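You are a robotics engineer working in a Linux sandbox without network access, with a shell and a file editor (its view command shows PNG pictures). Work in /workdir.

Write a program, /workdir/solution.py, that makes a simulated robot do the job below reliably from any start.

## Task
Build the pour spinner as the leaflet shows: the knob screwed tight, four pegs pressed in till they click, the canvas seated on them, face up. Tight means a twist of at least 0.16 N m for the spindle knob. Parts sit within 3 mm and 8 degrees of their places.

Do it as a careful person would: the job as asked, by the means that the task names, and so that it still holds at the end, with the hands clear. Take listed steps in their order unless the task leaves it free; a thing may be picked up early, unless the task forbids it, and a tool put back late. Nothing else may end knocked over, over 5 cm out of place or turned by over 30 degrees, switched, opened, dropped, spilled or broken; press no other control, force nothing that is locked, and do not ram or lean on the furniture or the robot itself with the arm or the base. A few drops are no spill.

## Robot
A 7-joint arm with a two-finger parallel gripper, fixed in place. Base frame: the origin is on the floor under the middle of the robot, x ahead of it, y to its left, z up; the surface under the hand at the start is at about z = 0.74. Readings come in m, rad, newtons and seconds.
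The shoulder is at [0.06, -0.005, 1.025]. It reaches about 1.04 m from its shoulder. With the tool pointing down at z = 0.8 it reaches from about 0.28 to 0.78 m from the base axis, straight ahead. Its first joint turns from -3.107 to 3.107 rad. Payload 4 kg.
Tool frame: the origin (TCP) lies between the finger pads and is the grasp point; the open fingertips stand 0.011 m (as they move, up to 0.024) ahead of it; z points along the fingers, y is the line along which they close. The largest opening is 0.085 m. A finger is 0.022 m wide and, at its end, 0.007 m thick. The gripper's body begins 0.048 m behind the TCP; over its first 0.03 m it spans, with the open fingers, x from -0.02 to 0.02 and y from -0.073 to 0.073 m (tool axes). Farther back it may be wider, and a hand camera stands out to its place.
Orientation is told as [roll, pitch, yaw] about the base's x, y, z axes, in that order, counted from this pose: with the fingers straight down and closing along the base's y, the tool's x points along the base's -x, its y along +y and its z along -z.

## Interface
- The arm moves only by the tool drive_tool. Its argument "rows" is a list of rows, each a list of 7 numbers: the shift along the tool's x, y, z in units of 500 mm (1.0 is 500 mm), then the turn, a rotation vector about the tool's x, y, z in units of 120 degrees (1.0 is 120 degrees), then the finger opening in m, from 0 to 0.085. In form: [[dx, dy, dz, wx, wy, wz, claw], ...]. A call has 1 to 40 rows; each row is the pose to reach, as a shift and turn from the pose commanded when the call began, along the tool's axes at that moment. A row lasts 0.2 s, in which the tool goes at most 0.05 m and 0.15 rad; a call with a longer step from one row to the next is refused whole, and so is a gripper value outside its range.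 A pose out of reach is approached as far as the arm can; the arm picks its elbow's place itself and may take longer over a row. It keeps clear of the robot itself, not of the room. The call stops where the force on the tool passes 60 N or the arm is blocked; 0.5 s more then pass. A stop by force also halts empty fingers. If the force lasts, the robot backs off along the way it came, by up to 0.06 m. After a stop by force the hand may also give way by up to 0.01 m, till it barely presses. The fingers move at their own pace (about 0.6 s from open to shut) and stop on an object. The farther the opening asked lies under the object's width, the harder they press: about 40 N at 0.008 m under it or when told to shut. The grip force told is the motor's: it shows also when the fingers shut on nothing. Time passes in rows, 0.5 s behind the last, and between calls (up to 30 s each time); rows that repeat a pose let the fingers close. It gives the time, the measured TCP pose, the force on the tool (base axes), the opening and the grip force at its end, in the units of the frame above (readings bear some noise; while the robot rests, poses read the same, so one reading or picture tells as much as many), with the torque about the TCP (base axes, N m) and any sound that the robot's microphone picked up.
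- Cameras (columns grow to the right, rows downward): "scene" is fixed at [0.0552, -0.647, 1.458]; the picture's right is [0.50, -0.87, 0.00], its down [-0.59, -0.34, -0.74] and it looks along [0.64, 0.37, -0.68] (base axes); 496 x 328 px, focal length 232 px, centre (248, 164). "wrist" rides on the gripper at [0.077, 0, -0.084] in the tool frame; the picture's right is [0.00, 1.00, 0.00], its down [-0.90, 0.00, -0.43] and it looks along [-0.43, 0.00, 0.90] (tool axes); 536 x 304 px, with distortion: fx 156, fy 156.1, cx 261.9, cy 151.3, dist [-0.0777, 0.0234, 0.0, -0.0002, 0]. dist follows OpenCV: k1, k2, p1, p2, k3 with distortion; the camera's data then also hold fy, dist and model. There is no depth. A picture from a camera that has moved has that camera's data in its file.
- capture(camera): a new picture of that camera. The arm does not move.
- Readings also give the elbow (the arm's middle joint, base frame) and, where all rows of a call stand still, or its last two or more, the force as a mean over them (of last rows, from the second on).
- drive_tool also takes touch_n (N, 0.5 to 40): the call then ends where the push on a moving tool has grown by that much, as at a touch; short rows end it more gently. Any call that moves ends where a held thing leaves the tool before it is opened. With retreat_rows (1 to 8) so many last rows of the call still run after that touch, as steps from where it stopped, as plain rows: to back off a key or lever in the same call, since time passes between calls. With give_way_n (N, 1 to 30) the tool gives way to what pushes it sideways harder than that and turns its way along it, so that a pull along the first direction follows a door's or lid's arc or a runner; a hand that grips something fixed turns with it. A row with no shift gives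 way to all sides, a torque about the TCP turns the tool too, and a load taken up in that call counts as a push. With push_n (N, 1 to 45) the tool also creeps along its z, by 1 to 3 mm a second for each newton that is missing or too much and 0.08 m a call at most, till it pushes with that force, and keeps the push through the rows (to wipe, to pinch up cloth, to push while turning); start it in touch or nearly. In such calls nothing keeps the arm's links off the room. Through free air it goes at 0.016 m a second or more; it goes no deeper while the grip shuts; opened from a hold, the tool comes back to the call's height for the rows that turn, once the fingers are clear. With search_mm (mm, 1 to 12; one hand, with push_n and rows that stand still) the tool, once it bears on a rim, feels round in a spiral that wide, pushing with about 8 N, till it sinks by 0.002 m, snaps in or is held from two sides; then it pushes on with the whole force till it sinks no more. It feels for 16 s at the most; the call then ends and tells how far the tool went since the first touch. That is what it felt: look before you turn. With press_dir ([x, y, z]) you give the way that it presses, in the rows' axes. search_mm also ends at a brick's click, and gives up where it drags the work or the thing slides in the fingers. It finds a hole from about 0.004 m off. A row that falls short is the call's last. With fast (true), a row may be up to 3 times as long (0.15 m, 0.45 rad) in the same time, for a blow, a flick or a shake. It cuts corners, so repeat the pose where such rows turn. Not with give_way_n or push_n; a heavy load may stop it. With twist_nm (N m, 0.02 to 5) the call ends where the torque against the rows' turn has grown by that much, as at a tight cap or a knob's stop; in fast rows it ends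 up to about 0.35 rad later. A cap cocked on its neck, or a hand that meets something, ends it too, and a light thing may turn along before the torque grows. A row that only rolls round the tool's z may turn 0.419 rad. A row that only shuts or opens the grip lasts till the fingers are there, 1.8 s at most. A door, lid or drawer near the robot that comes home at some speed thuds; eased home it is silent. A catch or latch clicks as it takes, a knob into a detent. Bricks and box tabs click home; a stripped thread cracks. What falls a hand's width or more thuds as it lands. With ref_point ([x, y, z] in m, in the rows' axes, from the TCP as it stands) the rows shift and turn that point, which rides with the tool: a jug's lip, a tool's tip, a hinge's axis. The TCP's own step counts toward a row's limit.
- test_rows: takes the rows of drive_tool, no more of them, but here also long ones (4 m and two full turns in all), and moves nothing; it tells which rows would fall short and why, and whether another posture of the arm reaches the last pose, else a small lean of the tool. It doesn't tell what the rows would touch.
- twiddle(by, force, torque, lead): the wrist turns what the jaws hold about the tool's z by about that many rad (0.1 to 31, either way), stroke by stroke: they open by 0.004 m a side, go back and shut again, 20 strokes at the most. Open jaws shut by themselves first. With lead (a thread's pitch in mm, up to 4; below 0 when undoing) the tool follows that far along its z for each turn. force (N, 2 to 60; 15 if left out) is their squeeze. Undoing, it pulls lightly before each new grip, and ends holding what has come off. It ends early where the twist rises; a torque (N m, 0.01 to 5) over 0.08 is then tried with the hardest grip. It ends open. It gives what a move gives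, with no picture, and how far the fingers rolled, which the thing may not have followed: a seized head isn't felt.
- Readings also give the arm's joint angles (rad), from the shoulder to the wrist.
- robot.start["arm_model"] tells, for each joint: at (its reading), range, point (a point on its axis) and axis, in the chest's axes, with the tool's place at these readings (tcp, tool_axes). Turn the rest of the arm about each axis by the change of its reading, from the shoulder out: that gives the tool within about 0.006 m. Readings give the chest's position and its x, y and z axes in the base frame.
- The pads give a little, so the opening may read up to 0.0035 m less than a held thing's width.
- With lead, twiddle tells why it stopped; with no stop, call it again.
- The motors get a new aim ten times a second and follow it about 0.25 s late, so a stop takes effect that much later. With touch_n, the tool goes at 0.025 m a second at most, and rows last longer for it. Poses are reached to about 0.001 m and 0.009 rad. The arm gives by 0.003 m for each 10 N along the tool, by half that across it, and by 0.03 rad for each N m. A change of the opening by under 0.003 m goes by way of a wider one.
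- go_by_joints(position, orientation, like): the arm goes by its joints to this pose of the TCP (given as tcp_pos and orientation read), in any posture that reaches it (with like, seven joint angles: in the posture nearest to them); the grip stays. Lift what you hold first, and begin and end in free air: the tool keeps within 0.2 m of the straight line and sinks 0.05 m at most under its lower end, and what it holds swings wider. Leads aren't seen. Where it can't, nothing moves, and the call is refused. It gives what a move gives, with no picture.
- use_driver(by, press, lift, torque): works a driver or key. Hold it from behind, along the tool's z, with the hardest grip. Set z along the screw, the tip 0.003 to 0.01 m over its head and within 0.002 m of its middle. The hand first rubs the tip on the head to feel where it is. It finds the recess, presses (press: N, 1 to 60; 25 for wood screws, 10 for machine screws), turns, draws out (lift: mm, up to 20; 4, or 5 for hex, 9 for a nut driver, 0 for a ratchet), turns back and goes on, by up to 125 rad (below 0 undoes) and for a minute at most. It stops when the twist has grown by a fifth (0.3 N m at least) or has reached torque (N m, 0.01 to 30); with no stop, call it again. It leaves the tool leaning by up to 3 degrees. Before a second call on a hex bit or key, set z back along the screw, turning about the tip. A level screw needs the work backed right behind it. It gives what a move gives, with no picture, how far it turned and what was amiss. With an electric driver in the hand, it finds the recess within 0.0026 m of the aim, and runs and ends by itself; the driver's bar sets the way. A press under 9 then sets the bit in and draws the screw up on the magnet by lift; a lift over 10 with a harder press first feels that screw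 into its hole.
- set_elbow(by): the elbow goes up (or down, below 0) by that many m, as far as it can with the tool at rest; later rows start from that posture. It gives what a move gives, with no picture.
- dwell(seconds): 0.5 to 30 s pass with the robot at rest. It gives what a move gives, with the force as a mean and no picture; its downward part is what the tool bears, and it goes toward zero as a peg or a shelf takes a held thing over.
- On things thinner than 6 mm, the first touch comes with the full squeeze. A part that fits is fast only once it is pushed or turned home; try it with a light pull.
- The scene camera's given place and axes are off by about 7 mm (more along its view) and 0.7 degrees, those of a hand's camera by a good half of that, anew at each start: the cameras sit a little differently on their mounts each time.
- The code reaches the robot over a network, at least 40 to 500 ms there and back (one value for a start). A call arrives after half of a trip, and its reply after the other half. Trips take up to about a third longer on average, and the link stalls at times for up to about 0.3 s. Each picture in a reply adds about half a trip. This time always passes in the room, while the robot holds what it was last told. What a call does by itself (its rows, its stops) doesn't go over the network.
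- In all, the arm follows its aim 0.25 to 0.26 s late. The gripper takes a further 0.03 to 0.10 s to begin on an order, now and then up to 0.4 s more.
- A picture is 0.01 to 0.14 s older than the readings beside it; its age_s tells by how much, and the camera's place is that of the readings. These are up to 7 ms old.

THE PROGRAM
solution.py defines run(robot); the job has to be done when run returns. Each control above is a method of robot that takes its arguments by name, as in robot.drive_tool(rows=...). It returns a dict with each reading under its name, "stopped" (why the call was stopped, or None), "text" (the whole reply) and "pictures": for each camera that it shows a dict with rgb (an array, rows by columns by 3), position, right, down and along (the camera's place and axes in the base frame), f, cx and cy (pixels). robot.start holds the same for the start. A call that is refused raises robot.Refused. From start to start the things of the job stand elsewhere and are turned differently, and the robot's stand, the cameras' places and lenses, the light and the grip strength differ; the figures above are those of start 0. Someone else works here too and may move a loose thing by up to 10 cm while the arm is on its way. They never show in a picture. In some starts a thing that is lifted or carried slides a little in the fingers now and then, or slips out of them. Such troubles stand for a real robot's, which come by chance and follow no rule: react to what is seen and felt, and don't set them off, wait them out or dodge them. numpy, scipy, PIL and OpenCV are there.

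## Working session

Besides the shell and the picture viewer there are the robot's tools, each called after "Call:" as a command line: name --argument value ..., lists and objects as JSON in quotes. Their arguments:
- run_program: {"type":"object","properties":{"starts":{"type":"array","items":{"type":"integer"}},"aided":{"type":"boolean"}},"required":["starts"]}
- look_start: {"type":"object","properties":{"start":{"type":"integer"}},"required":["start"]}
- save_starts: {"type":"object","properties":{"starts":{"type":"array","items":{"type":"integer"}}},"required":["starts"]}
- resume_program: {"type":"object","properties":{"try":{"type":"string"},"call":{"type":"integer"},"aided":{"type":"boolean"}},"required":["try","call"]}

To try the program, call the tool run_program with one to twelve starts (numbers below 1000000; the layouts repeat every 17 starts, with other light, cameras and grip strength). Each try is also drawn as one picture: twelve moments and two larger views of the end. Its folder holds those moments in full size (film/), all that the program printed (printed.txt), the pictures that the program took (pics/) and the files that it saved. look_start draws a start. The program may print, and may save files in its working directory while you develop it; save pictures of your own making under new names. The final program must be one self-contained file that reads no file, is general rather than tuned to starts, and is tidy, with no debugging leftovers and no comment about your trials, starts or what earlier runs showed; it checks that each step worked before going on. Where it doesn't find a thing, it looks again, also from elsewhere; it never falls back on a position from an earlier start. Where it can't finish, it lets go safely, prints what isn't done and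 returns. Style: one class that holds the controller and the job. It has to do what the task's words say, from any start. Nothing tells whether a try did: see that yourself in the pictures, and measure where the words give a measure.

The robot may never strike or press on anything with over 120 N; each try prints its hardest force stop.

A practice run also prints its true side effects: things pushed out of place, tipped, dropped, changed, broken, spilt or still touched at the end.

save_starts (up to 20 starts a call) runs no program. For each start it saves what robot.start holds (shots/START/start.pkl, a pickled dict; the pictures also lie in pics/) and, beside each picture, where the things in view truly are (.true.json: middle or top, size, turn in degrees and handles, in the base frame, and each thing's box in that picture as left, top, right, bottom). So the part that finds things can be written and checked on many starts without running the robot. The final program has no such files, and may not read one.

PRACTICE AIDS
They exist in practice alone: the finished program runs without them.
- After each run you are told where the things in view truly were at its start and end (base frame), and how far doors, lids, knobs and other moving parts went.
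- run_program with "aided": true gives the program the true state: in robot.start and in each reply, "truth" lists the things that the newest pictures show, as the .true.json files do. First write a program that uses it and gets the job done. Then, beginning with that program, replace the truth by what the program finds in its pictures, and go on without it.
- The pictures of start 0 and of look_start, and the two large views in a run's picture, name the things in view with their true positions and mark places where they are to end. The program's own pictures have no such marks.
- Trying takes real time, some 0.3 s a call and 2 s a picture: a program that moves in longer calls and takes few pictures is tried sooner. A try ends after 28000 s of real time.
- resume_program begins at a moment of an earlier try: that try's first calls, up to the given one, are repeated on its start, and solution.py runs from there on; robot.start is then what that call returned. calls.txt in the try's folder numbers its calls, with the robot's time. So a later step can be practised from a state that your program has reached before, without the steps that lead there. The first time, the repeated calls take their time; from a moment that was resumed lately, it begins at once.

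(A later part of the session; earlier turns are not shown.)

```bash
cd /workdir && dev/S 110 150 | head -150
```

```text
 spot canvas [(([ 0.635, -0.703, 0.781]), (0.87), 0.0)] 
 spot rack [(([ 0.606, -0.509, 0.74 ]), (0.85), 0.0)] [4s]
 spot bearing [(([ 0.426, -0.211, 0.74 ]), (0.88), 0.0)] 
 spot hub [(([0.711, 0.098, 0.74 ]), (0.81), 0.0)] 
 spot blue arm [(([0.497, 0.086, 0.74 ]), (0.73), 0.0)] [5s]
 spot orange arm [(([ 0.462, -0.056, 0.74 ]), (0.86), 0.0)] [4s]
 spot collar [(([0.628, 0.064, 0.74 ]), (0.82), 0.0)] 
 spot knob [(([ 0.711, -0.001, 0.74 ]), (0.81), 0.0)] 
 spot peg 1 [(([ 0.746, -0.498, 0.74 ]), (0.72), 0.0), (([ 0.449, -0.485, 0.74 ]), (0.7), 0.0), (([ 0.369, -0.287, 0.74 ]), (0.66), 0.0), (([ 0.54
SURVEY mount [4.1 0.4 4.4]
 tray [ 0.621 -0.319 0.74 ] 0.00
 leaflet [ 0.994 -0.261 0.799] 0.00
 bottle 0 [ 0.92 -0.682 0.74 ] 0.00
 bottle 1 [0.922 0.044 0.74 ] 0.00
 bottle 2 [0.93 0.048 0.74 ] 0.00
 bottle 3 [0.93 0.117 0.74 ] 0.00
 canvas [ 0.635 -0.703 0.781] 0.87
 rack [ 0.606 -0.509 0.74 ] 0.85
 bearing [ 0.426 -0.211 0.74 ] 0.88
 hub [0.711 0.098 0.74 ] 0.81
 blue arm [0.497 0.086 0.74 ] 0.73
 orange arm [ 0.462 -0.056 0.74 ] 0.86
 collar [0.628 0.064 0.74 ] 0.82
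 knob [ 0.711 -0.001 0.74 ] 0.81
 peg 1 [ 0.746 -0.498 0.74 ] 0.72
 peg 2 [ 0.449 -0.485 0.74 ] 0.70
 peg 3 [ 0.369 -0.287 0.74 ] 0.66
 peg 4 [ 0.545 -0.581 0.74 ] 0.63
 rest [ 0.635 -0.703 0.74 ] 0.00 [39s]
== stack bearing #22
 grip bearing direct True cost 0.00 lean 0 open 0.052
 confirm True sup 0.86/293 bearing true [0.427, -0.212, 0.745] err [-0.9 0.8 0.5] 
 grasp True w 0.0334 
 in hand sup 0.74/329 [ 0.2 0.1 24.7] bearing true [0.621, -0.32, 0.849] err [-0.4 -0. 0.6] tilt 0.1/0 
 spindle sup 0.75/766 [ 0.6204 -0.3197] tray true [0.621, -0.32, 0.785] err [-0.6 0.3 0. ] 
 touch True z 0.0303 
 spindle sup 0.76/671 [ 0.6202 -0.3195] tray true [0.621, -0.32, 0.785] err [-0.8 0.5 0. ] 
 height -0.2 bearing true [0.621, -0.32, 0.775] err [-0.8 0.5 0.5] 
== stack hub #41
 grip hub direct True cost 0.00 lean 0 open 0.068
 confirm True sup 0.73/234 hub true [0.712, 0.097, 0.747] err [-0.7 -0. 0. ] 
 grasp True w 0.0521 
 in hand sup 0.67/262 [-1.2 0. 22.5] hub true [0.62, -0.32, 0.852] err [-0.6 -0.5 0.4] tilt 0.1/0 
 spindle sup 0.73/788 [ 0.6203 -0.3197] tray true [0.621, -0.32, 0.785] err [-0.7 0.3 0. ] 
 touch True z 0.0418 
 spindle sup 0.71/689 [ 0.6202 -0.3198] tray true [0.621, -0.32, 0.785] err [-0.8 0.2 0. ] 
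 height 3.6 hub true [0.621, -0.32, 0.788] err [-0.8 0.2 0. ] 
== stack blue arm #61
 grip blue arm direct True cost 0.02 lean 0 open 0.038
 confirm True sup 0.85/363 blue arm true [0.498, 0.085, 0.747] err [-1.3 0.1 0. ] yawerr 0.4 
 grasp True w 0.0222 
 in hand sup 0.85/269 [27.2 0.5 25.1] blue arm true [0.62, -0.321, 0.852] err [-0.1 1.4 0.4] tilt 0.2/0 yawerr 0.1 
 spindle sup 0.63/648 [ 0.6201 -0.3195] tray true [0.621, -0.32, 0.785] err [-0.9 0.5 0. ] 
 touch True z 0.0786 
 feel True clicks 0 z 0.0547 
 spindle sup 0.69/723 [ 0.6203 -0.32 ] tray true [0.621, -0.32, 0.785] err [-0.7 -0. 0. ] 
 height -0.1 blue arm true [0.621, -0.32, 0.802] err [-0.7 -0. 0. ] yawerr -0.1 
== stack orange arm #79
 grip orange arm direct True cost 0.02 lean 0 open 0.038
 confirm True sup 0.89/361 orange arm true [0.463, -0.056, 0.747] err [-1.3 0.1 0. ] yawerr -0.5 
 grasp True w 0.022 
 in hand sup 0.91/270 [27.6 -0. 25.7] orange arm true [0.622, -0.319, 0.851] err [-1.5 -0.4 -0. ] tilt 0.4/0 yawerr -0.1 
 spindle sup 0.68/643 [ 0.6203 -0.3201] tray true [0.621, -0.32, 0.785] err [-0.7 -0.1 0. ] 
 rotor True sup 0.83/392 yaw 90.1 blue arm true [0.621, -0.32, 0.802] err [-0.6 -0.1 -0.3] tilt 0.6/0 yawerr 0.1 
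 touch True z 0.0613 
 feel True clicks 0 z 0.0549 
 spindle sup 0.70/723 [ 0.6203 -0.3198] tray true [0.621, -0.32, 0.785] err [-0.7 0.2 0. ] 
 height -0.6 orange arm true [0.621, -0.32, 0.802] err [-0.7 0.2 0. ] yawerr -0.2 
== stack collar #98
 grip collar direct True cost 0.00 lean 0 open 0.043
 confirm True sup 0.81/131 collar true [0.629, 0.062, 0.745] err [-0.7 0.5 0. ] 
 grasp True w 0.0249 
 in hand sup 0.73/127 [-0.5 0. 25.4] collar true [0.623, -0.319, 0.85] err [-1. -0.1 0.3] tilt 0.1/0 
 spindle sup 0.71/753 [ 0.6202 -0.3198] tray true [0.621, -0.32, 0.785] err [-0.8 0.2 0. ] 
 touch True z 0.0687 
 spindle sup 0.66/781 [ 0.6203 -0.3197] tray true [0.621, -0.32, 0.785] err [-0.7 0.3 0. ] 
 height -0.0 collar true [0.621, -0.32, 0.814] err [-0.7 0.3 0. ] 
== stack knob #117
 grip knob direct True cost 0.00 lean 0 open 0.050
 confirm True sup 0.59/205 knob true [0.712, -0.003, 0.749] err [-1.2 0.9 -0.2] 
 grasp True w 0.0336 
 in hand sup 0.62/227 [-0.3 0. 24.4] knob true [0.621, -0.321, 0.854] err [-1.1 0.3 0.6] tilt 0.2/0 
 spindle sup 0.68/765 [ 0.6204 -0.3198] tray true [0.621, -0.32, 0.785] err [-0.6 0.2 0. ] 
 touch True z 0.0875 
 twist (15.359, '') 
 twist (12.741, '') 
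 twist (9.599, 'the twist at the wrist rose to the torque asked for') 
 spindle sup 0.64/805 [ 0.6203 -0.3197] tray true [0.621, -0.32, 0.785] err [-0.7 0.3 0. ] 
 height 1.3 knob true [0.621, -0.32, 0.828] err [-0.7 0.3 0.3] 
== press_peg peg 1 #135
 grip peg 1 direct True cost 1.34 lean 24 open 0.025
 confirm True sup 0.70/108 peg 1 true [0.746, -0.499, 0.767] err [-0.9 1.7 0.5] 
 grasp True w 0.0096 
DROP peg 1 [ 0.0842 -0.0477 0.0843]
PRINT the peg 1 slipped out of the fingers; trying again
== press_peg peg 2 #149
 grip peg 2 direct True cost 0.00 lean 0 open 0.025
 confirm True sup 0.71/131 peg 2 true [0.449, -0.486, 0.767] err [-0.7 1. 0.5] 
 grasp True w 0.0096 
DROP peg 2 [-0.0233 0.0424 0.084 ]
PRINT the peg 2 slipped out of the fingers; trying again
== press_peg peg 3 #162
 grip peg 3 direct True cost 0.00 lean 0 open 0.025
 confirm True sup 0.53/132 peg 3 true [0.369, -0.288, 0.767] err [-0.7 1.2 0.5] 
 grasp True w 0.0098 
DROP peg 3 [-0.056 0.064 0.0824]
PRINT the peg 3 slipped out of the fingers; trying again
== press_peg peg 4 #173
 grip peg 4 direct True cost 0.42 lean 16 open 0.025
 confirm True sup 0.57/117 peg 4 true [0.545, -0.582, 0.767] err [-0.2 0.7 0.5] 
 grasp True w 0.0101 
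DROP peg 4 [ 0.0624 -0.0184 0.0848]
PRINT the peg 4 slipped out of the fingers; trying again
== press_peg peg 1 #187
== search peg 1 #187
 spot peg 1 [(([ 0.718, -0.382, 0.759]), (0.7), 1.5)] 
 spot peg 1 [(([ 0.718, -0.382, 0.759]), (0.72), 1.5)] [3s]
 grip peg 1 direct False cost 2.52 lean 20 open 0.037
 confirm True sup 0.75/136 peg 1 true [0.7, -0.402, 0.76] err [-1. 0.4 1. ] tilt 83.7/83 
 grasp True w 0.0196 
== put_down #200
PRINT the peg 1 slipped out of the fingers; trying again
== press_peg peg 2 #201
== search peg 2 #201
 spot peg 2 [(([ 0.501, -0.201, 0.748]), (0.63), 1.5)] 
 spot peg 2 [(([ 0.502, -0.202, 0.748]), (0.6), 1.5)] 
 grip peg 2 direct True cost 0.06 lean 40 open 0.032
 confirm False sup 0.27/153 peg 2 true [0.484, -0.217, 0.76] err [ -7.6 4.5 -10. ] tilt 83.7/83 
== search peg 2 #208
 spot peg 2 [(([ 0.537, -0.24 , 0.748]), (0.65), 1.5)] 
 spot peg 2 [(([ 0.537, -0.241, 0.748]), (0.58), 1.5)] 
 grip peg 2 NONE 
== make_room peg 2 #213
 spindle sup 0.62/829 [ 0.5338 -0.2913] tray true [0.534, -0.292, 0.785] err [-0.2 0.7 0. ] 
 rotor True sup 0.84/610 yaw 65.5 blue arm true [0.534, -0.292, 0.802] err [-0.2 0.7 0.1] tilt 0.7/0 yawerr 0.5 
== turn_rotor #215
 spindle sup 0.63/880 [ 0.5334 -0.291 ] tray true [0.534, -0.292, 0.785] err [-0.6 1. 0. ] 
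 rotor True sup 0.59/755 yaw 51.9 blue arm true [0.534, -0.292, 0.802] err [-0.9 0.7 -0. ] tilt 1.0/0 yawerr -2.1 
== search peg 2 #222
 spot peg 2 [(([ 0.509, -0.205, 0.759]), (0.63), 1.5)] 
 spot peg 2 [(([ 0.508, -0.205, 0.759]), (0.63), 1.5)] 
 grip peg 2 direct False cost 2.33 lean 40 open 0.071
 confirm True sup 0.63/144 peg 2 true [0.484, -0.217, 0.76] err [-0.1 0.7 1. ] tilt 83.7/83 
 touch True 
 grasp False w 0.0713 
 grip peg 2 direct False cost 2.04 lean 17 open 0.032
 confirm True sup 0.69/145 peg 2 true [0.484, -0.217, 0.76] err [-0.1 0.8 1. ] tilt 83.7/83 
 grasp True w 0.0152 
== put_down #241
 in hand sup 0.59/95 [21.6 0.8 23.4] peg 2 true [0.323, -0.391, 0.77] err [-2.1 2.5 -1.6] tilt 84.2/83 
```

```bash
cd /workdir && dev/L 110 all | sed -n '/#187/,/#216/p' | cut -c1-170; dev/S 110 140 | sed -n '150,400p' | grep -v spindle | head -130
```

```text
    #187 drive 1  [0.685, -0.3386, 0.8968] F [-0.3, 0.2, 0.0]  w 0.0 t 501.8  
PRINT the peg 4 slipped out of the fingers; trying again
== press_peg peg 1 #187
== search peg 1 #187
    #188 drive 3  [0.6525, -0.3379, 0.9331] F [0.5, -0.1, 0.3]  w 0.0848 t 503.2  
  look v34 #189 
  spot peg 1 [(array([ 0.718, -0.382,  0.759]), np.float64(0.7), 1.5)] 
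    #190 drive 7  [0.6503, -0.3608, 0.9357] F [-0.4, 0.3, 0.3]  w 0.0848 t 508.5  
  look v35 #191 
  spot peg 1 [(array([ 0.718, -0.382,  0.759]), np.float64(0.72), 1.5)] [3s]
  grip peg 1 direct False cost 2.52 lean 20 open 0.037 posture [0.72 1.3  1.34] [3s]
    #192 drive 7  [0.686, -0.409, 0.8363] F [-0.7, 0.4, -1.0]  w 0.0371 t 517.4  
  look v36 #193 
  confirm True sup 0.75/136 peg 1 true [0.7, -0.402, 0.76] err [-1.   0.4  1. ] tilt 83.7/83 
    #194 drive 1  [0.6971, -0.4035, 0.8061] F [0.5, 0.0, 1.9]  w 0.0371 t 518.4  
    #195 drive 1  [0.6967, -0.4016, 0.8026] F [0.1, 0.1, -0.1]  w 0.0371 t 519.2  
    #196 drive 13 {'touch_n': 4} [0.7042, -0.3963, 0.7785] F [-0.4, -0.4, 0.0] [0.0, 0.02, -0.01] w 0.0371 t 522.5  
  touch False 
    #197 drive 1  [0.704, -0.3963, 0.7798] F [-0.8, 0.1, 0.0]  w 0.0371 t 523.3  
    #198 drive 1  [0.7043, -0.3971, 0.78] F [-1.1, -0.6, -0.1]  w 0.0371 t 524.1  
    #199 drive 1  [0.7041, -0.4025, 0.7816] F [8.7, -10.3, -1.4]  w 0.0207 t 529.8  
    #200 drive 3  [0.6953, -0.3976, 0.7822] F [3.9, -6.0, -8.9]  w 0.0196 t 531.5 stopped in row 3: the arm was blocked (hand on something outside); the 
  grasp True w 0.0196 
== put_down  #200
    #201 drive 11  [0.4149, -0.4166, 0.7977] F [-0.1, -1.2, -0.3]  w 0.0 t 535.3  
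PRINT the peg 1 slipped out of the fingers; trying again
== press_peg peg 2 #201
== search peg 2 #201
    #202 drive 10  [0.571, -0.2631, 0.9436] F [-0.3, 0.1, 0.1]  w 0.0845 t 538.1  
  look v37 #203 
  spot peg 2 [(array([ 0.501, -0.201,  0.748]), np.float64(0.63), 1.5)] 
    #204 drive 7  [0.5685, -0.2854, 0.9413] F [0.4, 0.3, 0.4]  w 0.0845 t 543.2  
  look v38 #205 
  spot peg 2 [(array([ 0.502, -0.202,  0.748]), np.float64(0.6), 1.5)] 
  grip peg 2 direct True cost 0.06 lean 40 open 0.032 posture [ 0.37  0.67 -0.32] 
    #206 drive 20  [0.4604, -0.237, 0.9415] F [-2.1, 1.2, -0.9]  w 0.0318 t 552.8  
    #207 drive 8  [0.4377, -0.2267, 0.8157] F [-2.1, 0.9, 5.3]  w 0.0318 t 555.0  
  look v39 #208 
  confirm False sup 0.27/153 peg 2 true [0.484, -0.217, 0.76] err [ -7.6   4.5 -10. ] tilt 83.7/83 
== search peg 2 #208
    #209 drive 20  [0.4705, -0.1942, 0.9409] F [0.9, -0.5, -0.7]  w 0.0852 t 560.1  
    #210 drive 2  [0.4746, -0.1892, 0.94] F [0.1, 0.5, -1.2]  w 0.0852 t 561.2  
  look v40 #211 
  spot peg 2 [(array([ 0.537, -0.24 ,  0.748]), np.float64(0.65), 1.5)] 
    #212 drive 7  [0.4733, -0.2129, 0.9408] F [-0.6, 0.5, 0.7]  w 0.0852 t 565.8  
  look v41 #213 
  spot peg 2 [(array([ 0.537, -0.241,  0.748]), np.float64(0.58), 1.5)] 
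  grip peg 2 NONE 
== make_room peg 2 #213
== inspect_rotor  #213
    #214 drive 8  [0.5939, -0.3045, 0.9301] F [0.4, -1.0, 0.8]  w 0.0852 t 573.9  
  look v42 #215 
  spindle sup 0.62/829 [ 0.5338 -0.2913] tray true [0.534, -0.292, 0.785] err [-0.2  0.7  0. ] tilt 0.0/0 
  rotor True sup 0.84/610 yaw 65.5 blue arm true [0.534, -0.292, 0.802] err [-0.2  0.7  0.1] tilt 0.7/0 yawerr 0.5 
== turn_rotor  #215
    #216 drive 3  [0.572, -0.3089, 0.8824] F [-0.8, -0.1, 0.7]  w 0.0276 t 575.7  
 in hand sup 0.59/95 [21.6 0.8 23.4] peg 2 true [0.323, -0.391, 0.77] err [-2.1 2.5 -1.6] tilt 84.2/83 
 touch True z 0.0060 
 grip peg 2 direct True cost 1.65 lean 20 open 0.032
 confirm True sup 0.72/177 peg 2 true [0.326, -0.393, 0.75] err [-0.4 0.5 0. ] tilt 83.7/83 
 grasp True w 0.0151 
== put_down #255
 in hand sup 0.79/175 [-12. -0.2 27. ] peg 2 true [0.323, -0.391, 0.787] err [-0.2 -0.4 0.8] tilt 0.2/1 
 touch True z 0.0009 
 grip peg 2 direct True cost 0.00 lean 0 open 0.025
 confirm True sup 0.63/131 peg 2 true [0.324, -0.39, 0.767] err [-0.7 0.7 0.5] 
 grasp True w 0.0094 
 in hand sup 0.69/88 [ 0.7 0. 69.5] peg 2 true [0.49, -0.349, 0.847] err [-0.7 -0.1 0.1] tilt 0.0/1 
 rotor True sup 0.85/831 yaw 54.1 blue arm true [0.534, -0.292, 0.802] err [-1.1 0.8 -0.1] tilt 0.7/0 yawerr 0.1 
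 touch True z 0.0650 
 feel True clicks 1 z 0.0568 
== press_peg peg 3 #282
== search peg 3 #282
 spot peg 3 [(([ 0.538, -0.242, 0.759]), (0.57), 1.5)] 
 spot peg 3 [(([ 0.539, -0.242, 0.759]), (0.61), 1.5)] [3s]
 grip peg 3 direct True cost 1.07 lean 40 open 0.032
 confirm True sup 0.69/171 peg 3 true [0.53, -0.216, 0.76] err [-0.1 0.6 1. ] tilt 83.7/83 
 touch True 
 grasp False w 0.0321 
 grip peg 3 direct True cost 1.06 lean 40 open 0.032
 confirm True sup 0.71/171 peg 3 true [0.53, -0.216, 0.76] err [-0.2 0.5 1. ] tilt 83.7/83 
 touch True 
 grasp False w 0.0324 
 grip peg 3 direct True cost 1.06 lean 40 open 0.032
== make_room peg 3 #300
 rotor True sup 0.82/709 yaw 55.2 blue arm true [0.534, -0.291, 0.802] err [-0.7 0.2 -0. ] tilt 0.6/0 yawerr 0.2 
== drag peg 3 #302
 touch True 
== search peg 3 #311
 spot peg 3 [(([ 0.544, -0.236, 0.759]), (0.6), 1.5)] 
 spot peg 3 [(([ 0.544, -0.236, 0.759]), (0.56), 1.5)] [3s]
 grip peg 3 direct True cost 1.30 lean 40 open 0.024
 confirm True sup 0.66/171 peg 3 true [0.541, -0.21, 0.76] err [-1.1 1. 1. ] tilt 83.7/83 
 grasp True w 0.0157 
== put_down #323
 in hand sup 0.68/93 [10.1 0.1 35.1] peg 3 true [0.411, -0.091, 0.786] err [ 2.1 -0.6 1.2] tilt 0.8/1 
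 touch True z 0.0003 
 grip peg 3 direct True cost 0.00 lean 0 open 0.025
 confirm True sup 0.59/131 peg 3 true [0.413, -0.091, 0.767] err [-0.7 0.7 0.5] 
 grasp True w 0.0099 
 in hand sup 0.75/98 [ 0.6 0. 69.9] peg 3 true [0.594, -0.332, 0.849] err [-0.3 0.1 1. ] tilt 0.2/0 
 rotor False sup 0.82/330 yaw 55.2 blue arm true [0.534, -0.291, 0.802] err [-0.6 -0.1 -0. ] tilt 0.6/0 yawerr 0.2 
 rotor True sup 0.81/651 yaw 55.2 blue arm true [0.534, -0.291, 0.802] err [-0.7 0.1 -0.1] tilt 0.2/0 yawerr 0.2 
 touch True z 0.0671 
 feel True clicks 2 z 0.0565 
== press_peg peg 4 #348
== search peg 4 #348
 spot peg 4 [(([ 0.583, -0.368, 0.759]), (0.43), 1.5)] 
 spot peg 4 [(([ 0.512, -0.228, 0.759]), (0.4), 1.5)] [3s]
 grip peg 4 direct False cost 2.20 lean 0 open 0.071
 confirm False sup 0.40/67 peg 4 true [0.489, -0.243, 0.76] err [-1.6 3.7 1. ] tilt 83.7/83 
== search peg 4 #354
 spot peg 4 [(([ 0.482, -0.375, 0.752]), (0.48), 0.0)] 
 spot peg 4 [(([ 0.48 , -0.382, 0.752]), (0.43), 0.0)] [3s]
 grip peg 4 direct True cost 0.07 lean 0 open 0.025
 confirm False sup 0.18/129 peg 4 true [0.494, -0.35, 0.828] err [-14.1 -32.1 -49.5] tilt 0.0/3 
== search peg 4 #360
 spot peg 4 [(([ 0.581, -0.369, 0.759]), (0.7), 1.5)] 
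 spot peg 4 [(([ 0.582, -0.369, 0.759]), (0.71), 1.5)] [3s]
 grip peg 4 NONE 
== make_room peg 4 #364
 rotor True sup 0.77/660 yaw 56.0 blue arm true [0.534, -0.291, 0.802] err [-0.8 0.4 -0.1] tilt 0.3/0 yawerr -0.0 
== turn_rotor #366
 rotor True sup 0.55/867 yaw 74.6 blue arm true [0.534, -0.291, 0.802] err [-0.7 0.5 0.1] tilt 0.2/0 yawerr 1.6 
== search peg 4 #373
 spot peg 4 [(([ 0.581, -0.369, 0.759]), (0.65), 1.5)] 
 spot peg 4 [(([ 0.581, -0.369, 0.759]), (0.63), 1.5)] [3s]
 grip peg 4 direct False cost 1.54 lean 10 open 0.032
 confirm True sup 0.80/151 peg 4 true [0.568, -0.347, 0.76] err [-1. 0.6 1. ] tilt 83.7/83 
 grasp True w 0.0155 
== put_down #388
 in hand sup 0.77/90 [19.8 0.4 18.4] peg 4 true [0.323, -0.392, 0.769] err [-1.6 2.7 -0.9] tilt 83.3/84 
 touch True z 0.0066 
 grip peg 4 direct False cost 0.85 lean 10 open 0.032
 confirm True sup 0.66/149 peg 4 true [0.326, -0.393, 0.75] err [-0.9 0.2 0. ] tilt 83.7/83 
 grasp True w 0.0157 
== put_down #404
 in hand sup 0.58/102 [12.8 0.1 21.6] peg 4 true [0.324, -0.391, 0.77] err [-0.1 0.2 0.8] tilt 84.1/84 
 touch True z 0.0079 
 grip peg 4 direct False cost 0.85 lean 10 open 0.032
 confirm True sup 0.72/149 peg 4 true [0.323, -0.392, 0.75] err [0. 1. 0.] tilt 83.7/83 
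 grasp True w 0.0153 
== put_down #417
 in hand sup 0.64/95 [11.5 0.1 23.5] peg 4 true [0.323, -0.39, 0.77] err [-0.8 0.8 -1.1] tilt 83.2/84 
 touch True z 0.0062 
 grip peg 4 direct False cost 0.85 lean 10 open 0.032
 confirm True sup 0.72/152 peg 4 true [0.325, -0.392, 0.75] err [-1.2 0.2 0. ] tilt 83.7/83 
 grasp True w 0.0154 
== put_down #431
 in hand sup 0.59/95 [12.5 0.1 22.5] peg 4 true [0.324, -0.392, 0.769] err [-1. 0.3 0.7] tilt 84.1/83 
 touch True z 0.0073 
 grip peg 4 direct False cost 0.85 lean 10 open 0.032
 confirm True sup 0.70/149 peg 4 true [0.325, -0.392, 0.75] err [-1.1 0.3 0. ] tilt 83.7/83 
 grasp True w 0.0156 
== put_down #445
 in hand sup 0.57/98 [13.2 0.1 22.4] peg 4 true [0.324, -0.391, 0.77] err [-0.9 0.3 0.3] tilt 84.0/83 
 touch True z 0.0075 
 grip peg 4 direct False cost 0.85 lean 10 open 0.032
 confirm True sup 0.73/148 peg 4 true [0.324, -0.392, 0.75] err [-0.8 0.7 0. ] tilt 83.7/83 
 grasp True w 0.0155 
== put_down #458
 in hand sup 0.59/99 [12.5 0.1 23. ] peg 4 true [0.324, -0.391, 0.77] err [-0.7 0.6 0.6] tilt 83.7/83 
 touch True z 0.0071 
 grip peg 4 direct False cost 0.85 lean 10 open 0.032
 confirm True sup 0.73/151 peg 4 true [0.324, -0.393, 0.75] err [-1. 1.2 0. ] tilt 83.7/83 
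 grasp True w 0.0159 
== put_down #472
 in hand sup 0.66/103 [12.4 0.2 22.6] peg 4 true [0.325, -0.392, 0.77] err [-1.1 0.8 -0.1] tilt 84.0/84 
 touch True z 0.0075 
 grip peg 4 direct False cost 0.85 lean 10 open 0.032
 confirm True sup 0.72/149 peg 4 true [0.324, -0.392, 0.75] err [-0.4 0.7 0. ] tilt 83.7/83 
 grasp True w 0.0156 
== put_down #488
 in hand sup 0.58/97 [12.8 0.1 24.2] peg 4 true [0.324, -0.392, 0.77] err [-0.7 1.7 -0.2] tilt 83.6/83 
 touch True z 0.0063 
 grip peg 4 direct False cost 0.85 lean 10 open 0.032
 confirm True sup 0.71/152 peg 4 true [0.324, -0.392, 0.75] err [-0.5 0.7 0. ] tilt 83.7/83 
 grasp True w 0.0155 
== put_down #502
 in hand sup 0.61/94 [12.9 0.1 23.1] peg 4 true [0.324, -0.391, 0.77] err [-0.3 0.8 -0.1] tilt 84.1/84 
 touch True z 0.0071 
PRINT the peg 4 could not be taken up; trying again
== press_peg peg 1 #508
== search peg 1 #508
 spot peg 1 [(([ 0.641, -0.269, 0.752]), (0.45), 0.0)] 
 spot peg 1 [(([ 0.641, -0.269, 0.752]), (0.45), 0.0)] 
```

```bash
cd /workdir && ls runs/028_start110; cat runs/028_start110/printed.txt | tail -30
```

```text
calls.pkl
calls.txt
film
film.png
log.txt
pics
printed.txt
solution.py
v001.pkl
v002.pkl
v003.pkl
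v004.pkl
v005.pkl
v006.pkl
v007.pkl
v008.pkl
v009.pkl
v010.pkl
v011.pkl
v012.pkl
v013.pkl
v014.pkl
v015.pkl
v016.pkl
v017.pkl
v018.pkl
v019.pkl
v020.pkl
v021.pkl
v022.pkl
v023.pkl
v024.pkl
v025.pkl
v026.pkl
v027.pkl
v028.pkl
v029.pkl
v030.pkl
v031.pkl
v032.pkl
v033.pkl
v034.pkl
v035.pkl
v036.pkl
v037.pkl
v038.pkl
v039.pkl
v040.pkl
v041.pkl
v042.pkl
v043.pkl
v044.pkl
v045.pkl
v046.pkl
v047.pkl
v048.pkl
v049.pkl
v050.pkl
v051.pkl
v052.pkl
v053.pkl
v054.pkl
v055.pkl
v056.pkl
v057.pkl
v058.pkl
v059.pkl
v060.pkl
v061.pkl
v062.pkl
v063.pkl
v064.pkl
v065.pkl
v066.pkl
v067.pkl
v068.pkl
v069.pkl
v070.pkl
v071.pkl
v072.pkl
v073.pkl
v074.pkl
v075.pkl
v076.pkl
v077.pkl
v078.pkl
v079.pkl
v080.pkl
v081.pkl
v082.pkl
v083.pkl
v084.pkl
v085.pkl
v086.pkl
v087.pkl
v088.pkl
v089.pkl
v090.pkl
v091.pkl
v092.pkl
v093.pkl
v094.pkl
v095.pkl
v096.pkl
v097.pkl
v098.pkl
v099.pkl
v100.pkl
v101.pkl
v102.pkl
v103.pkl
v104.pkl
v105.pkl
v106.pkl
v107.pkl
v108.pkl
v109.pkl
v110.pkl
v111.pkl
v112.pkl
v113.pkl
v114.pkl
v115.pkl
v116.pkl
v117.pkl
v118.pkl
v119.pkl
v120.pkl
v121.pkl
v122.pkl
the peg 1 slipped out of the fingers; trying again
the peg 2 slipped out of the fingers; trying again
the peg 3 slipped out of the fingers; trying again
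the peg 4 slipped out of the fingers; trying again
the peg 1 slipped out of the fingers; trying again
the peg 4 could not be taken up; trying again
the arm could not change its posture; trying again
the arm could not change its posture; trying again
the arm could not change its posture; trying again
the arm could not change its posture; trying again
Stopped: the arm could not change its posture
Not fitted: peg 1, peg 4, canvas
```

```bash
cd /workdir && dev/L 110 all | sed -n '/#508/,$p' | cut -c1-230 | head -70
```

```text
    #508 drive 3  [0.3252, -0.393, 0.818] F [-0.5, 1.0, 0.3]  w 0.0349 t 1281.3  
PRINT the peg 4 could not be taken up; trying again
== press_peg peg 1 #508
== search peg 1 #508
    #509 drive 7  [0.4177, -0.4002, 0.9403] F [-0.9, -0.2, -0.1]  w 0.0852 t 1283.6  
  look v95 #510 
  spot peg 1 [(array([ 0.641, -0.269,  0.752]), np.float64(0.45), 0.0)] 
    #511 drive 6  [0.4085, -0.4221, 0.9405] F [-0.3, -1.3, -0.7]  w 0.0852 t 1288.0  
  look v96 #512 
  spot peg 1 [(array([ 0.641, -0.269,  0.752]), np.float64(0.45), 0.0)] 
  grip peg 1 direct True cost 0.01 lean 0 open 0.025 posture [0.65 1.16 0.43] 
    #513 drive 9  [0.6417, -0.2691, 0.8822] F [0.3, 0.5, 0.9]  w 0.025 t 1293.9  
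  look v97 #514 
  confirm False sup 0.10/131 peg 1 true [0.603, -0.308, 0.827] err [ 37.7  38.8 -48.5] tilt 0.0/2 
== search peg 1 #514
    #515 drive 6  [0.6138, -0.2569, 0.9415] F [-0.7, 0.0, 0.9]  w 0.0849 t 1296.4  
  look v98 #516 
  spot peg 1 [(array([ 0.472, -0.378,  0.752]), np.float64(0.51), 0.0)] 
    #517 drive 7  [0.6124, -0.2801, 0.9396] F [0.5, 1.2, -0.3]  w 0.0849 t 1300.4  
  look v99 #518 
  spot peg 1 [(array([ 0.469, -0.383,  0.752]), np.float64(0.41), 0.0)] 
  grip peg 1 direct True cost 0.03 lean 0 open 0.025 posture [0.57 0.95 0.75] 
    #519 drive 7  [0.4696, -0.3829, 0.8816] F [0.3, 1.2, -0.3]  w 0.0253 t 1306.7  
  look v100 #520 
  confirm False sup 0.19/132 peg 1 true [0.515, -0.36, 0.828] err [-45.6 -22.8 -49.5] tilt 0.0/3 
== search peg 1 #520
    #521 drive 8  [0.4475, -0.3622, 0.9412] F [-1.0, -0.5, -0.1]  w 0.0852 t 1309.3  
  look v101 #522 
  spot peg 1 [(array([ 0.63 , -0.282,  0.752]), np.float64(0.48), 0.0)] 
    #523 drive 7  [0.4396, -0.3855, 0.941] F [0.5, 0.6, -0.1]  w 0.0852 t 1314.2  
  look v102 #524 
  spot peg 1 [(array([ 0.63 , -0.282,  0.752]), np.float64(0.48), 0.0)] 
  grip peg 1 direct True cost 0.09 lean 0 open 0.025 posture [0.65 1.15 1.24] 
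    #525 drive 8  [0.6305, -0.2819, 0.8806] F [0.1, 0.5, -0.1]  w 0.0248 t 1320.8  
  look v103 #526 
  confirm False sup 0.20/132 peg 1 true [0.603, -0.308, 0.827] err [ 27.5  25.8 -48.5] tilt 0.0/2 
== search peg 1 #526
    #527 drive 12  [0.6041, -0.2692, 0.9408] F [0.5, 0.9, 0.8]  w 0.0853 t 1324.2  
  look v104 #528 
  spot peg 1 [(array([ 0.474, -0.371,  0.752]), np.float64(0.52), 0.0)] 
    #529 drive 7  [0.6025, -0.293, 0.9401] F [-1.1, 0.9, 1.1]  w 0.0853 t 1329.2  
  look v105 #530 
  spot peg 1 [(array([ 0.51 , -0.226,  0.759]), np.float64(0.42), 1.5)] 
  grip peg 1 direct False cost 1.76 lean 14 open 0.032 posture [0.43 0.34 0.69] [14s]
    #531 drive 7  [0.4835, -0.2188, 0.8392] F [0.6, -0.7, -0.9]  w 0.0328 t 1348.0  
  look v106 #532 
  confirm True sup 0.71/147 peg 1 true [0.489, -0.243, 0.76] err [0.4 0.  1. ] tilt 83.7/83 
    #533 drive 1  [0.4894, -0.2271, 0.8049] F [-1.2, 0.2, 0.4]  w 0.0328 t 1349.1  
    #534 drive 1  [0.4897, -0.2275, 0.8059] F [-0.2, 0.0, 0.2]  w 0.0328 t 1350.0  
    #535 drive 13 {'touch_n': 4} [0.4948, -0.2332, 0.7829] F [0.4, -1.2, 0.1] [-0.05, 0.03, -0.01] w 0.0328 t 1353.2  
  touch False 
    #536 drive 1  [0.4939, -0.2332, 0.7817] F [-0.3, 0.4, 0.0]  w 0.0328 t 1354.0  
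    #537 drive 1  [0.494, -0.233, 0.7818] F [0.1, -0.2, 0.7]  w 0.0154 t 1355.1  
    #538 drive 3  [0.4935, -0.2327, 0.8218] F [1.1, 0.4, -0.5]  w 0.0154 t 1356.3  
  grasp True w 0.0154 
== put_down  #538
    #539 drive 6  [0.4822, -0.0537, 0.7915] F [0.7, 0.3, 0.5]  w 0.0154 t 1358.8  
  look v107 #540 
  prior         [17.9  0.  23.9] peg 1 true [0.473, -0.06, 0.77] err [0.2 0.  0.7] tilt 83.7/83
  in hand sup 0.63/92 [17.9 -0.  23.8] peg 1 true [0.473, -0.06, 0.77] err [0.2 0.  0.8] tilt 83.8/83 
    #541 drive 1  [0.4818, -0.0552, 0.7804] F [-0.1, 1.4, 0.5]  w 0.0154 t 1359.9  
    #542 drive 9 {'touch_n': 2} [0.4829, -0.0551, 0.7719] F [-0.4, 0.4, 0.1] [0.0, 0.0, -0.01] w 0.0154 t 1361.7 stopped in row 6: the force on the tool changed by as much as was aske 
  touch True z 0.0082 
    #543 drive 1  [0.4829, -0.0551, 0.7719] F [-0.2, -0.1, -0.1]  w 0.0351 t 1363.2  
    #544 drive 3  [0.4815, -0.0429, 0.8209] F [0.8, -0.3, 0.2]  w 0.0351 t 1364.4  
  grip peg 1 direct True cost 2.25 lean 20 open 0.032 posture [0.32 0.14 2.6 ] [19s]
    #545 drive 20  [0.4646, -0.0594, 0.8247] F [0.6, -0.7, 0.0]  w 0.0318 t 1388.3  
    #546 drive 5  [0.4603, -0.0629, 0.8249] F [-0.2, 0.2, -0.6]  w 0.0318 t 1390.0  
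  look v108 #547 
  confirm False sup 0.57/179 peg 1 true [0.474, -0.062, 0.75] err [-0.1  0.6  0. ] tilt 83.7/83 
```

```bash
cd /workdir && dev/L 114 all | grep -e spindle -e 'grasp' -e PRINT -e 'stopped' -e '== ' | cut -c1-150 | awk '/spindle/{k=$8 $9; if(k==last) next; last=k} {print}' | head -120
```

```text
== stack bearing #22
PRINT the bearing slipped out of the fingers; trying again
== stack bearing #33
== search bearing #33
  grasp True w 0.0341 
    #46 drive 11  [0.6691, -0.3192, 0.8749] F [-0.7, -0.1, 0.2]  w 0.0001 t 97.1 stopped in row 11: the held thing left the tool; the commanded pose i
PRINT the bearing slipped out of the fingers; trying again
== stack bearing #46
== search bearing #46
  grasp True w 0.0345 
  spindle sup 0.66/742 [ 0.6717 -0.3211] tray true [0.671, -0.32, 0.785] err [ 0.7 -1.1  0. ] tilt 0.0/0 
    #64 drive 20 {'touch_n': 5} [0.6711, -0.3202, 0.8524] F [-0.6, -0.6, -0.7] [0.04, 0.04, -0.05] w 0.0345 t 127.8 stopped in row 8: the force on the
    #65 drive 2 {'push_n': 6, 'search_mm': 3, 'press_dir': [0.0027736360476612217, 0.001995654372896094, 0.9999941621363092]} [0.6676, -0.3173, 0.8375
    #66 drive 2 {'push_n': 6, 'search_mm': 3, 'press_dir': [0.006999942833473392, -0.011999418010330012, 0.9999035027280091]} [0.6671, -0.3176, 0.8374
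    #67 drive 2 {'push_n': 6, 'search_mm': 3, 'press_dir': [-0.008999878500492076, -0.008999514007873141, 0.9999190021869765]} [0.667, -0.3177, 0.8375
    #73 drive 20 {'touch_n': 5} [0.6673, -0.3178, 0.8374] F [0.4, -0.4, 0.1] [0.04, -0.02, 0.05] w 0.0331 t 154.1 stopped in row 14: the force on the 
    #74 drive 2 {'push_n': 6, 'search_mm': 3, 'press_dir': [0.004274975606268497, 0.003495045558000384, 0.999984754503844]} [0.667, -0.318, 0.8302] F 
    #75 drive 2 {'push_n': 6, 'search_mm': 3, 'press_dir': [-0.0019999986666669333, 0.003999981333365867, 0.9999900000273333]} [0.6676, -0.3179, 0.829
    #76 drive 2 {'push_n': 6, 'search_mm': 3, 'press_dir': [0.006999942833473392, 0.001999949666899683, 0.999973500149708]} [0.6674, -0.3179, 0.8289] 
  spindle sup 0.68/748 [ 0.6717 -0.321 ] tray true [0.671, -0.32, 0.785] err [ 0.7 -1.   0. ] tilt 0.0/0 
    #81 drive 20 {'touch_n': 5} [0.6676, -0.3183, 0.8266] F [1.4, -0.2, -0.3] [0.03, 0.03, 0.01] w 0.0331 t 181.7 stopped in row 20: the force on the 
    #82 drive 2 {'push_n': 6, 'search_mm': 3, 'press_dir': [0.003773734808595633, 0.003491423170112581, 0.9999867843575942]} [0.6677, -0.3183, 0.8138]
    #83 drive 2 {'push_n': 6, 'search_mm': 3, 'press_dir': [0.013999542671148514, -4.336808689942018e-19, 0.9999020016006563]} [0.6679, -0.3183, 0.807
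    #84 drive 2 {'push_n': 6, 'search_mm': 3, 'press_dir': [0.013999542671148514, -4.336808689942018e-19, 0.9999020016006563]} [0.6679, -0.3182, 0.800
  spindle sup 0.66/748 [ 0.6715 -0.3209] tray true [0.671, -0.32, 0.785] err [ 0.5 -0.9  0. ] tilt 0.0/0 
    #90 drive 20 {'touch_n': 5} [0.6675, -0.3182, 0.8263] F [1.5, 0.0, -0.2] [0.03, 0.03, 0.0] w 0.0331 t 205.4 stopped in row 20: the force on the to
    #91 drive 2 {'push_n': 6, 'search_mm': 3, 'press_dir': [0.004481379374752969, 0.005499230894385738, 0.99997483753266]} [0.6678, -0.3181, 0.8208] F
    #92 drive 2 {'push_n': 6, 'search_mm': 3, 'press_dir': [0.009999833334166663, -0.0019998986675669296, 0.9999480005173311]} [0.6679, -0.3183, 0.814
    #93 drive 2 {'push_n': 6, 'search_mm': 3, 'press_dir': [0.006999942833473393, -2.168404344971009e-19, 0.9999755001000415]} [0.6678, -0.3184, 0.807
PRINT the bearing did not go onto the spindle; trying again
== put_down  #94
    #98 drive 9 {'touch_n': 2} [0.4567, 0.0291, 0.7635] F [-0.9, 0.2, -0.3] [0.0, -0.01, -0.05] w 0.0331 t 230.6 stopped in row 7: the force on the to
== stack bearing #100
  grasp True w 0.0331 
  spindle sup 0.67/742 [ 0.6717 -0.3208] tray true [0.671, -0.32, 0.785] err [ 0.7 -0.8  0. ] tilt 0.0/0 
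    #114 drive 15 {'touch_n': 5} [0.6705, -0.3203, 0.7958] F [0.0, 0.3, 1.5] [-0.02, -0.01, -0.02] w 0.0331 t 257.6 stopped in row 15: the force on th
== stack hub #118
  grasp True w 0.052 
    #135 drive 10 {'touch_n': 5} [0.6707, -0.3203, 0.8043] F [0.3, 0.4, 1.2] [-0.02, -0.03, 0.03] w 0.052 t 291.0 stopped in row 10: the force on the 
  spindle sup 0.56/698 [ 0.6722 -0.321 ] tray true [0.671, -0.32, 0.785] err [ 1.2 -1.   0. ] tilt 0.0/0 
PRINT the hub is not down on the spindle; trying again
== stack hub #141
  grasp True w 0.0521 
  spindle sup 0.65/736 [ 0.6717 -0.3209] tray true [0.671, -0.32, 0.785] err [ 0.7 -0.9  0. ] tilt 0.0/0 
    #160 drive 10 {'touch_n': 5} [0.6709, -0.3202, 0.8108] F [1.0, -0.1, 0.2] [0.0, 0.01, -0.03] w 0.0521 t 323.6 stopped in row 9: the force on the t
    #161 drive 2 {'push_n': 6, 'search_mm': 3, 'press_dir': [-0.13834340621340332, 0.0020286416044677505, 0.9903822426571035]} [0.6719, -0.3206, 0.810
    #162 drive 2 {'push_n': 6, 'search_mm': 3, 'press_dir': [-0.1326082404856085, -0.001982335738132439, 0.9911665475087083]} [0.671, -0.32, 0.811] F 
    #163 drive 2 {'push_n': 6, 'search_mm': 3, 'press_dir': [-0.14943813247359922, -0.003955073764861108, 0.9887631677779656]} [0.6718, -0.3201, 0.810
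    #168 drive 20 {'touch_n': 5} [0.672, -0.321, 0.8471] F [-0.3, 1.2, 1.1] [0.02, 0.0, -0.03] w 0.0521 t 348.2 stopped in row 10: the force on the to
    #169 drive 2 {'push_n': 6, 'search_mm': 3, 'press_dir': [-0.13571203873016627, 0.003465666444999169, 0.9907422630027417]} [0.6708, -0.3204, 0.8105
    #170 drive 2 {'push_n': 6, 'search_mm': 3, 'press_dir': [-0.15536803346720587, 0.004939262703153487, 0.9878443085124714]} [0.6717, -0.3204, 0.8107
    #171 drive 2 {'push_n': 6, 'search_mm': 3, 'press_dir': [-0.15141537443494477, 0.001976939130697665, 0.9884682473890594]} [0.6706, -0.3203, 0.8105
  spindle sup 0.66/735 [ 0.6717 -0.321 ] tray true [0.671, -0.32, 0.785] err [ 0.7 -1.   0. ] tilt 0.0/0 
    #177 drive 10 {'touch_n': 5} [0.6708, -0.3205, 0.8105] F [1.9, 0.5, 0.1] [0.01, -0.04, 0.0] w 0.0521 t 379.1 stopped in row 9: the force on the to
    #178 drive 2 {'push_n': 6, 'search_mm': 3, 'press_dir': [-0.13823613343320182, 0.0012024791982039424, 0.990398568989887]} [0.6715, -0.3208, 0.8106
    #179 drive 2 {'push_n': 6, 'search_mm': 3, 'press_dir': [-0.12765076088614877, -0.002975453072927875, 0.991814715521099]} [0.6709, -0.3202, 0.8103
    #180 drive 2 {'push_n': 6, 'search_mm': 3, 'press_dir': [-0.14844928684139835, -6.938893903907228e-18, 0.9889200216581117]} [0.6717, -0.3204, 0.81
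  spindle sup 0.66/735 [ 0.6719 -0.3213] tray true [0.671, -0.32, 0.785] err [ 0.9 -1.3  0. ] tilt 0.0/0 
    #186 drive 10 {'touch_n': 5} [0.6714, -0.3211, 0.8104] F [-0.1, 0.4, 0.9] [0.03, -0.03, -0.03] w 0.0521 t 408.4 stopped in row 9: the force on the
== stack blue arm #190
  grasp True w 0.0222 
    #205 drive 20 {'touch_n': 5} [0.6713, -0.2919, 0.8458] F [-0.3, 0.7, 0.3] [0.04, 0.01, -0.06] w 0.0222 t 436.2 stopped in row 11: the force on the
    #206 drive 2 {'push_n': 6, 'search_mm': 3, 'press_dir': [-0.016053859282229598, 0.0010543396322822932, 0.9998705726093183]} [0.6712, -0.2914, 0.82
== stack orange arm #210
  grasp True w 0.0219 
    #226 drive 3 {'touch_n': 5} [0.6421, -0.3208, 0.8212] F [-0.3, 0.1, 0.4] [-0.01, 0.0, 0.0] w 0.0219 t 471.0 stopped in row 3: the force on the too
== stack collar #230
  grasp True w 0.025 
    #246 drive 16 {'touch_n': 5} [0.6703, -0.3201, 0.8447] F [-0.2, 0.5, 0.1] [0.07, 0.03, 0.01] w 0.025 t 497.5 stopped in row 11: the force on the t
    #247 drive 2 {'push_n': 6, 'search_mm': 3, 'press_dir': [-0.1417154566675942, 0.002490174193464704, 0.9899043026343413]} [0.6693, -0.3197, 0.8353]
== stack knob #251
  grasp True w 0.0332 
    #268 drive 11 {'touch_n': 5} [0.6707, -0.3201, 0.8521] F [-0.8, 0.2, 0.6] [0.0, 0.0, -0.01] w 0.0329 t 530.6 stopped in row 8: the force on the to
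== press_peg peg 1 #275
  grasp True w 0.0097 
PRINT the peg 1 slipped out of the fingers; trying again
== press_peg peg 2 #286
  grasp True w 0.0101 
PRINT the peg 2 slipped out of the fingers; trying again
== press_peg peg 3 #297
  grasp True w 0.0102 
PRINT the peg 3 slipped out of the fingers; trying again
== press_peg peg 4 #309
  grasp True w 0.0097 
== put_down  #318
    #322 drive 10 {'touch_n': 2} [0.4608, -0.4163, 0.8151] F [0.7, 0.3, 1.1] [0.01, -0.01, 0.01] w 0.0092 t 794.5 stopped in row 6: the force on the t
  grasp True w 0.0098 
PRINT the peg 4 slipped out of the fingers; trying again
== press_peg peg 1 #335
== search peg 1 #335
  grasp False w 0.0707 
== search peg 1 #353
    #364 drive 13 {'touch_n': 4} [0.6927, -0.2148, 0.7916] F [-0.7, 1.0, 1.6] [-0.03, -0.07, 0.05] w 0.0633 t 873.5 stopped in row 7: the force on the
  grasp False w 0.0633 
== make_room peg 1 #365
== inspect_rotor  #365
  spindle sup 0.36/887 [ 0.6706 -0.3236] tray true [0.668, -0.327, 0.785] err [2.6 3.4 0. ] tilt 0.0/0 
== turn_rotor  #369
== inspect_rotor  #375
== search peg 1 #377
  grasp True w 0.0187 
== put_down  #390
PRINT the peg 1 slipped out of the fingers; trying again
== press_peg peg 2 #391
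== search peg 2 #391
    #401 drive 13 {'touch_n': 4} [0.5715, -0.328, 0.7914] F [-0.8, -0.1, -0.6] [-0.01, 0.01, -0.02] w 0.0319 t 974.6 stopped in row 8: the force on th
  grasp False w 0.0319 
    #409 drive 13 {'touch_n': 4} [0.5718, -0.3294, 0.7913] F [-0.7, 0.4, 1.6] [-0.06, -0.03, -0.01] w 0.0319 t 988.2 stopped in row 8: the force on th
  grasp False w 0.0319 
== make_room peg 2 #410
== inspect_rotor  #410
  spindle sup 0.61/888 [ 0.6671 -0.3274] tray true [0.666, -0.326, 0.785] err [ 1.1 -1.4  0. ] tilt 0.0/0 
== turn_rotor  #413
== inspect_rotor  #421
== search peg 2 #423
    #435 drive 13 {'touch_n': 4} [0.5725, -0.3288, 0.791] F [-0.7, 0.1, 2.5] [-0.08, 0.0, 0.0] w 0.0319 t 1048.3 stopped in row 7: the force on the to
  grasp False w 0.0319 
    #441 drive 13 {'touch_n': 4} [0.5728, -0.3292, 0.7912] F [0.1, -0.2, 0.1] [0.02, -0.01, 0.01] w 0.0319 t 1061.4 stopped in row 8: the force on the
  grasp False w 0.0319 
== make_room peg 2 #442
```

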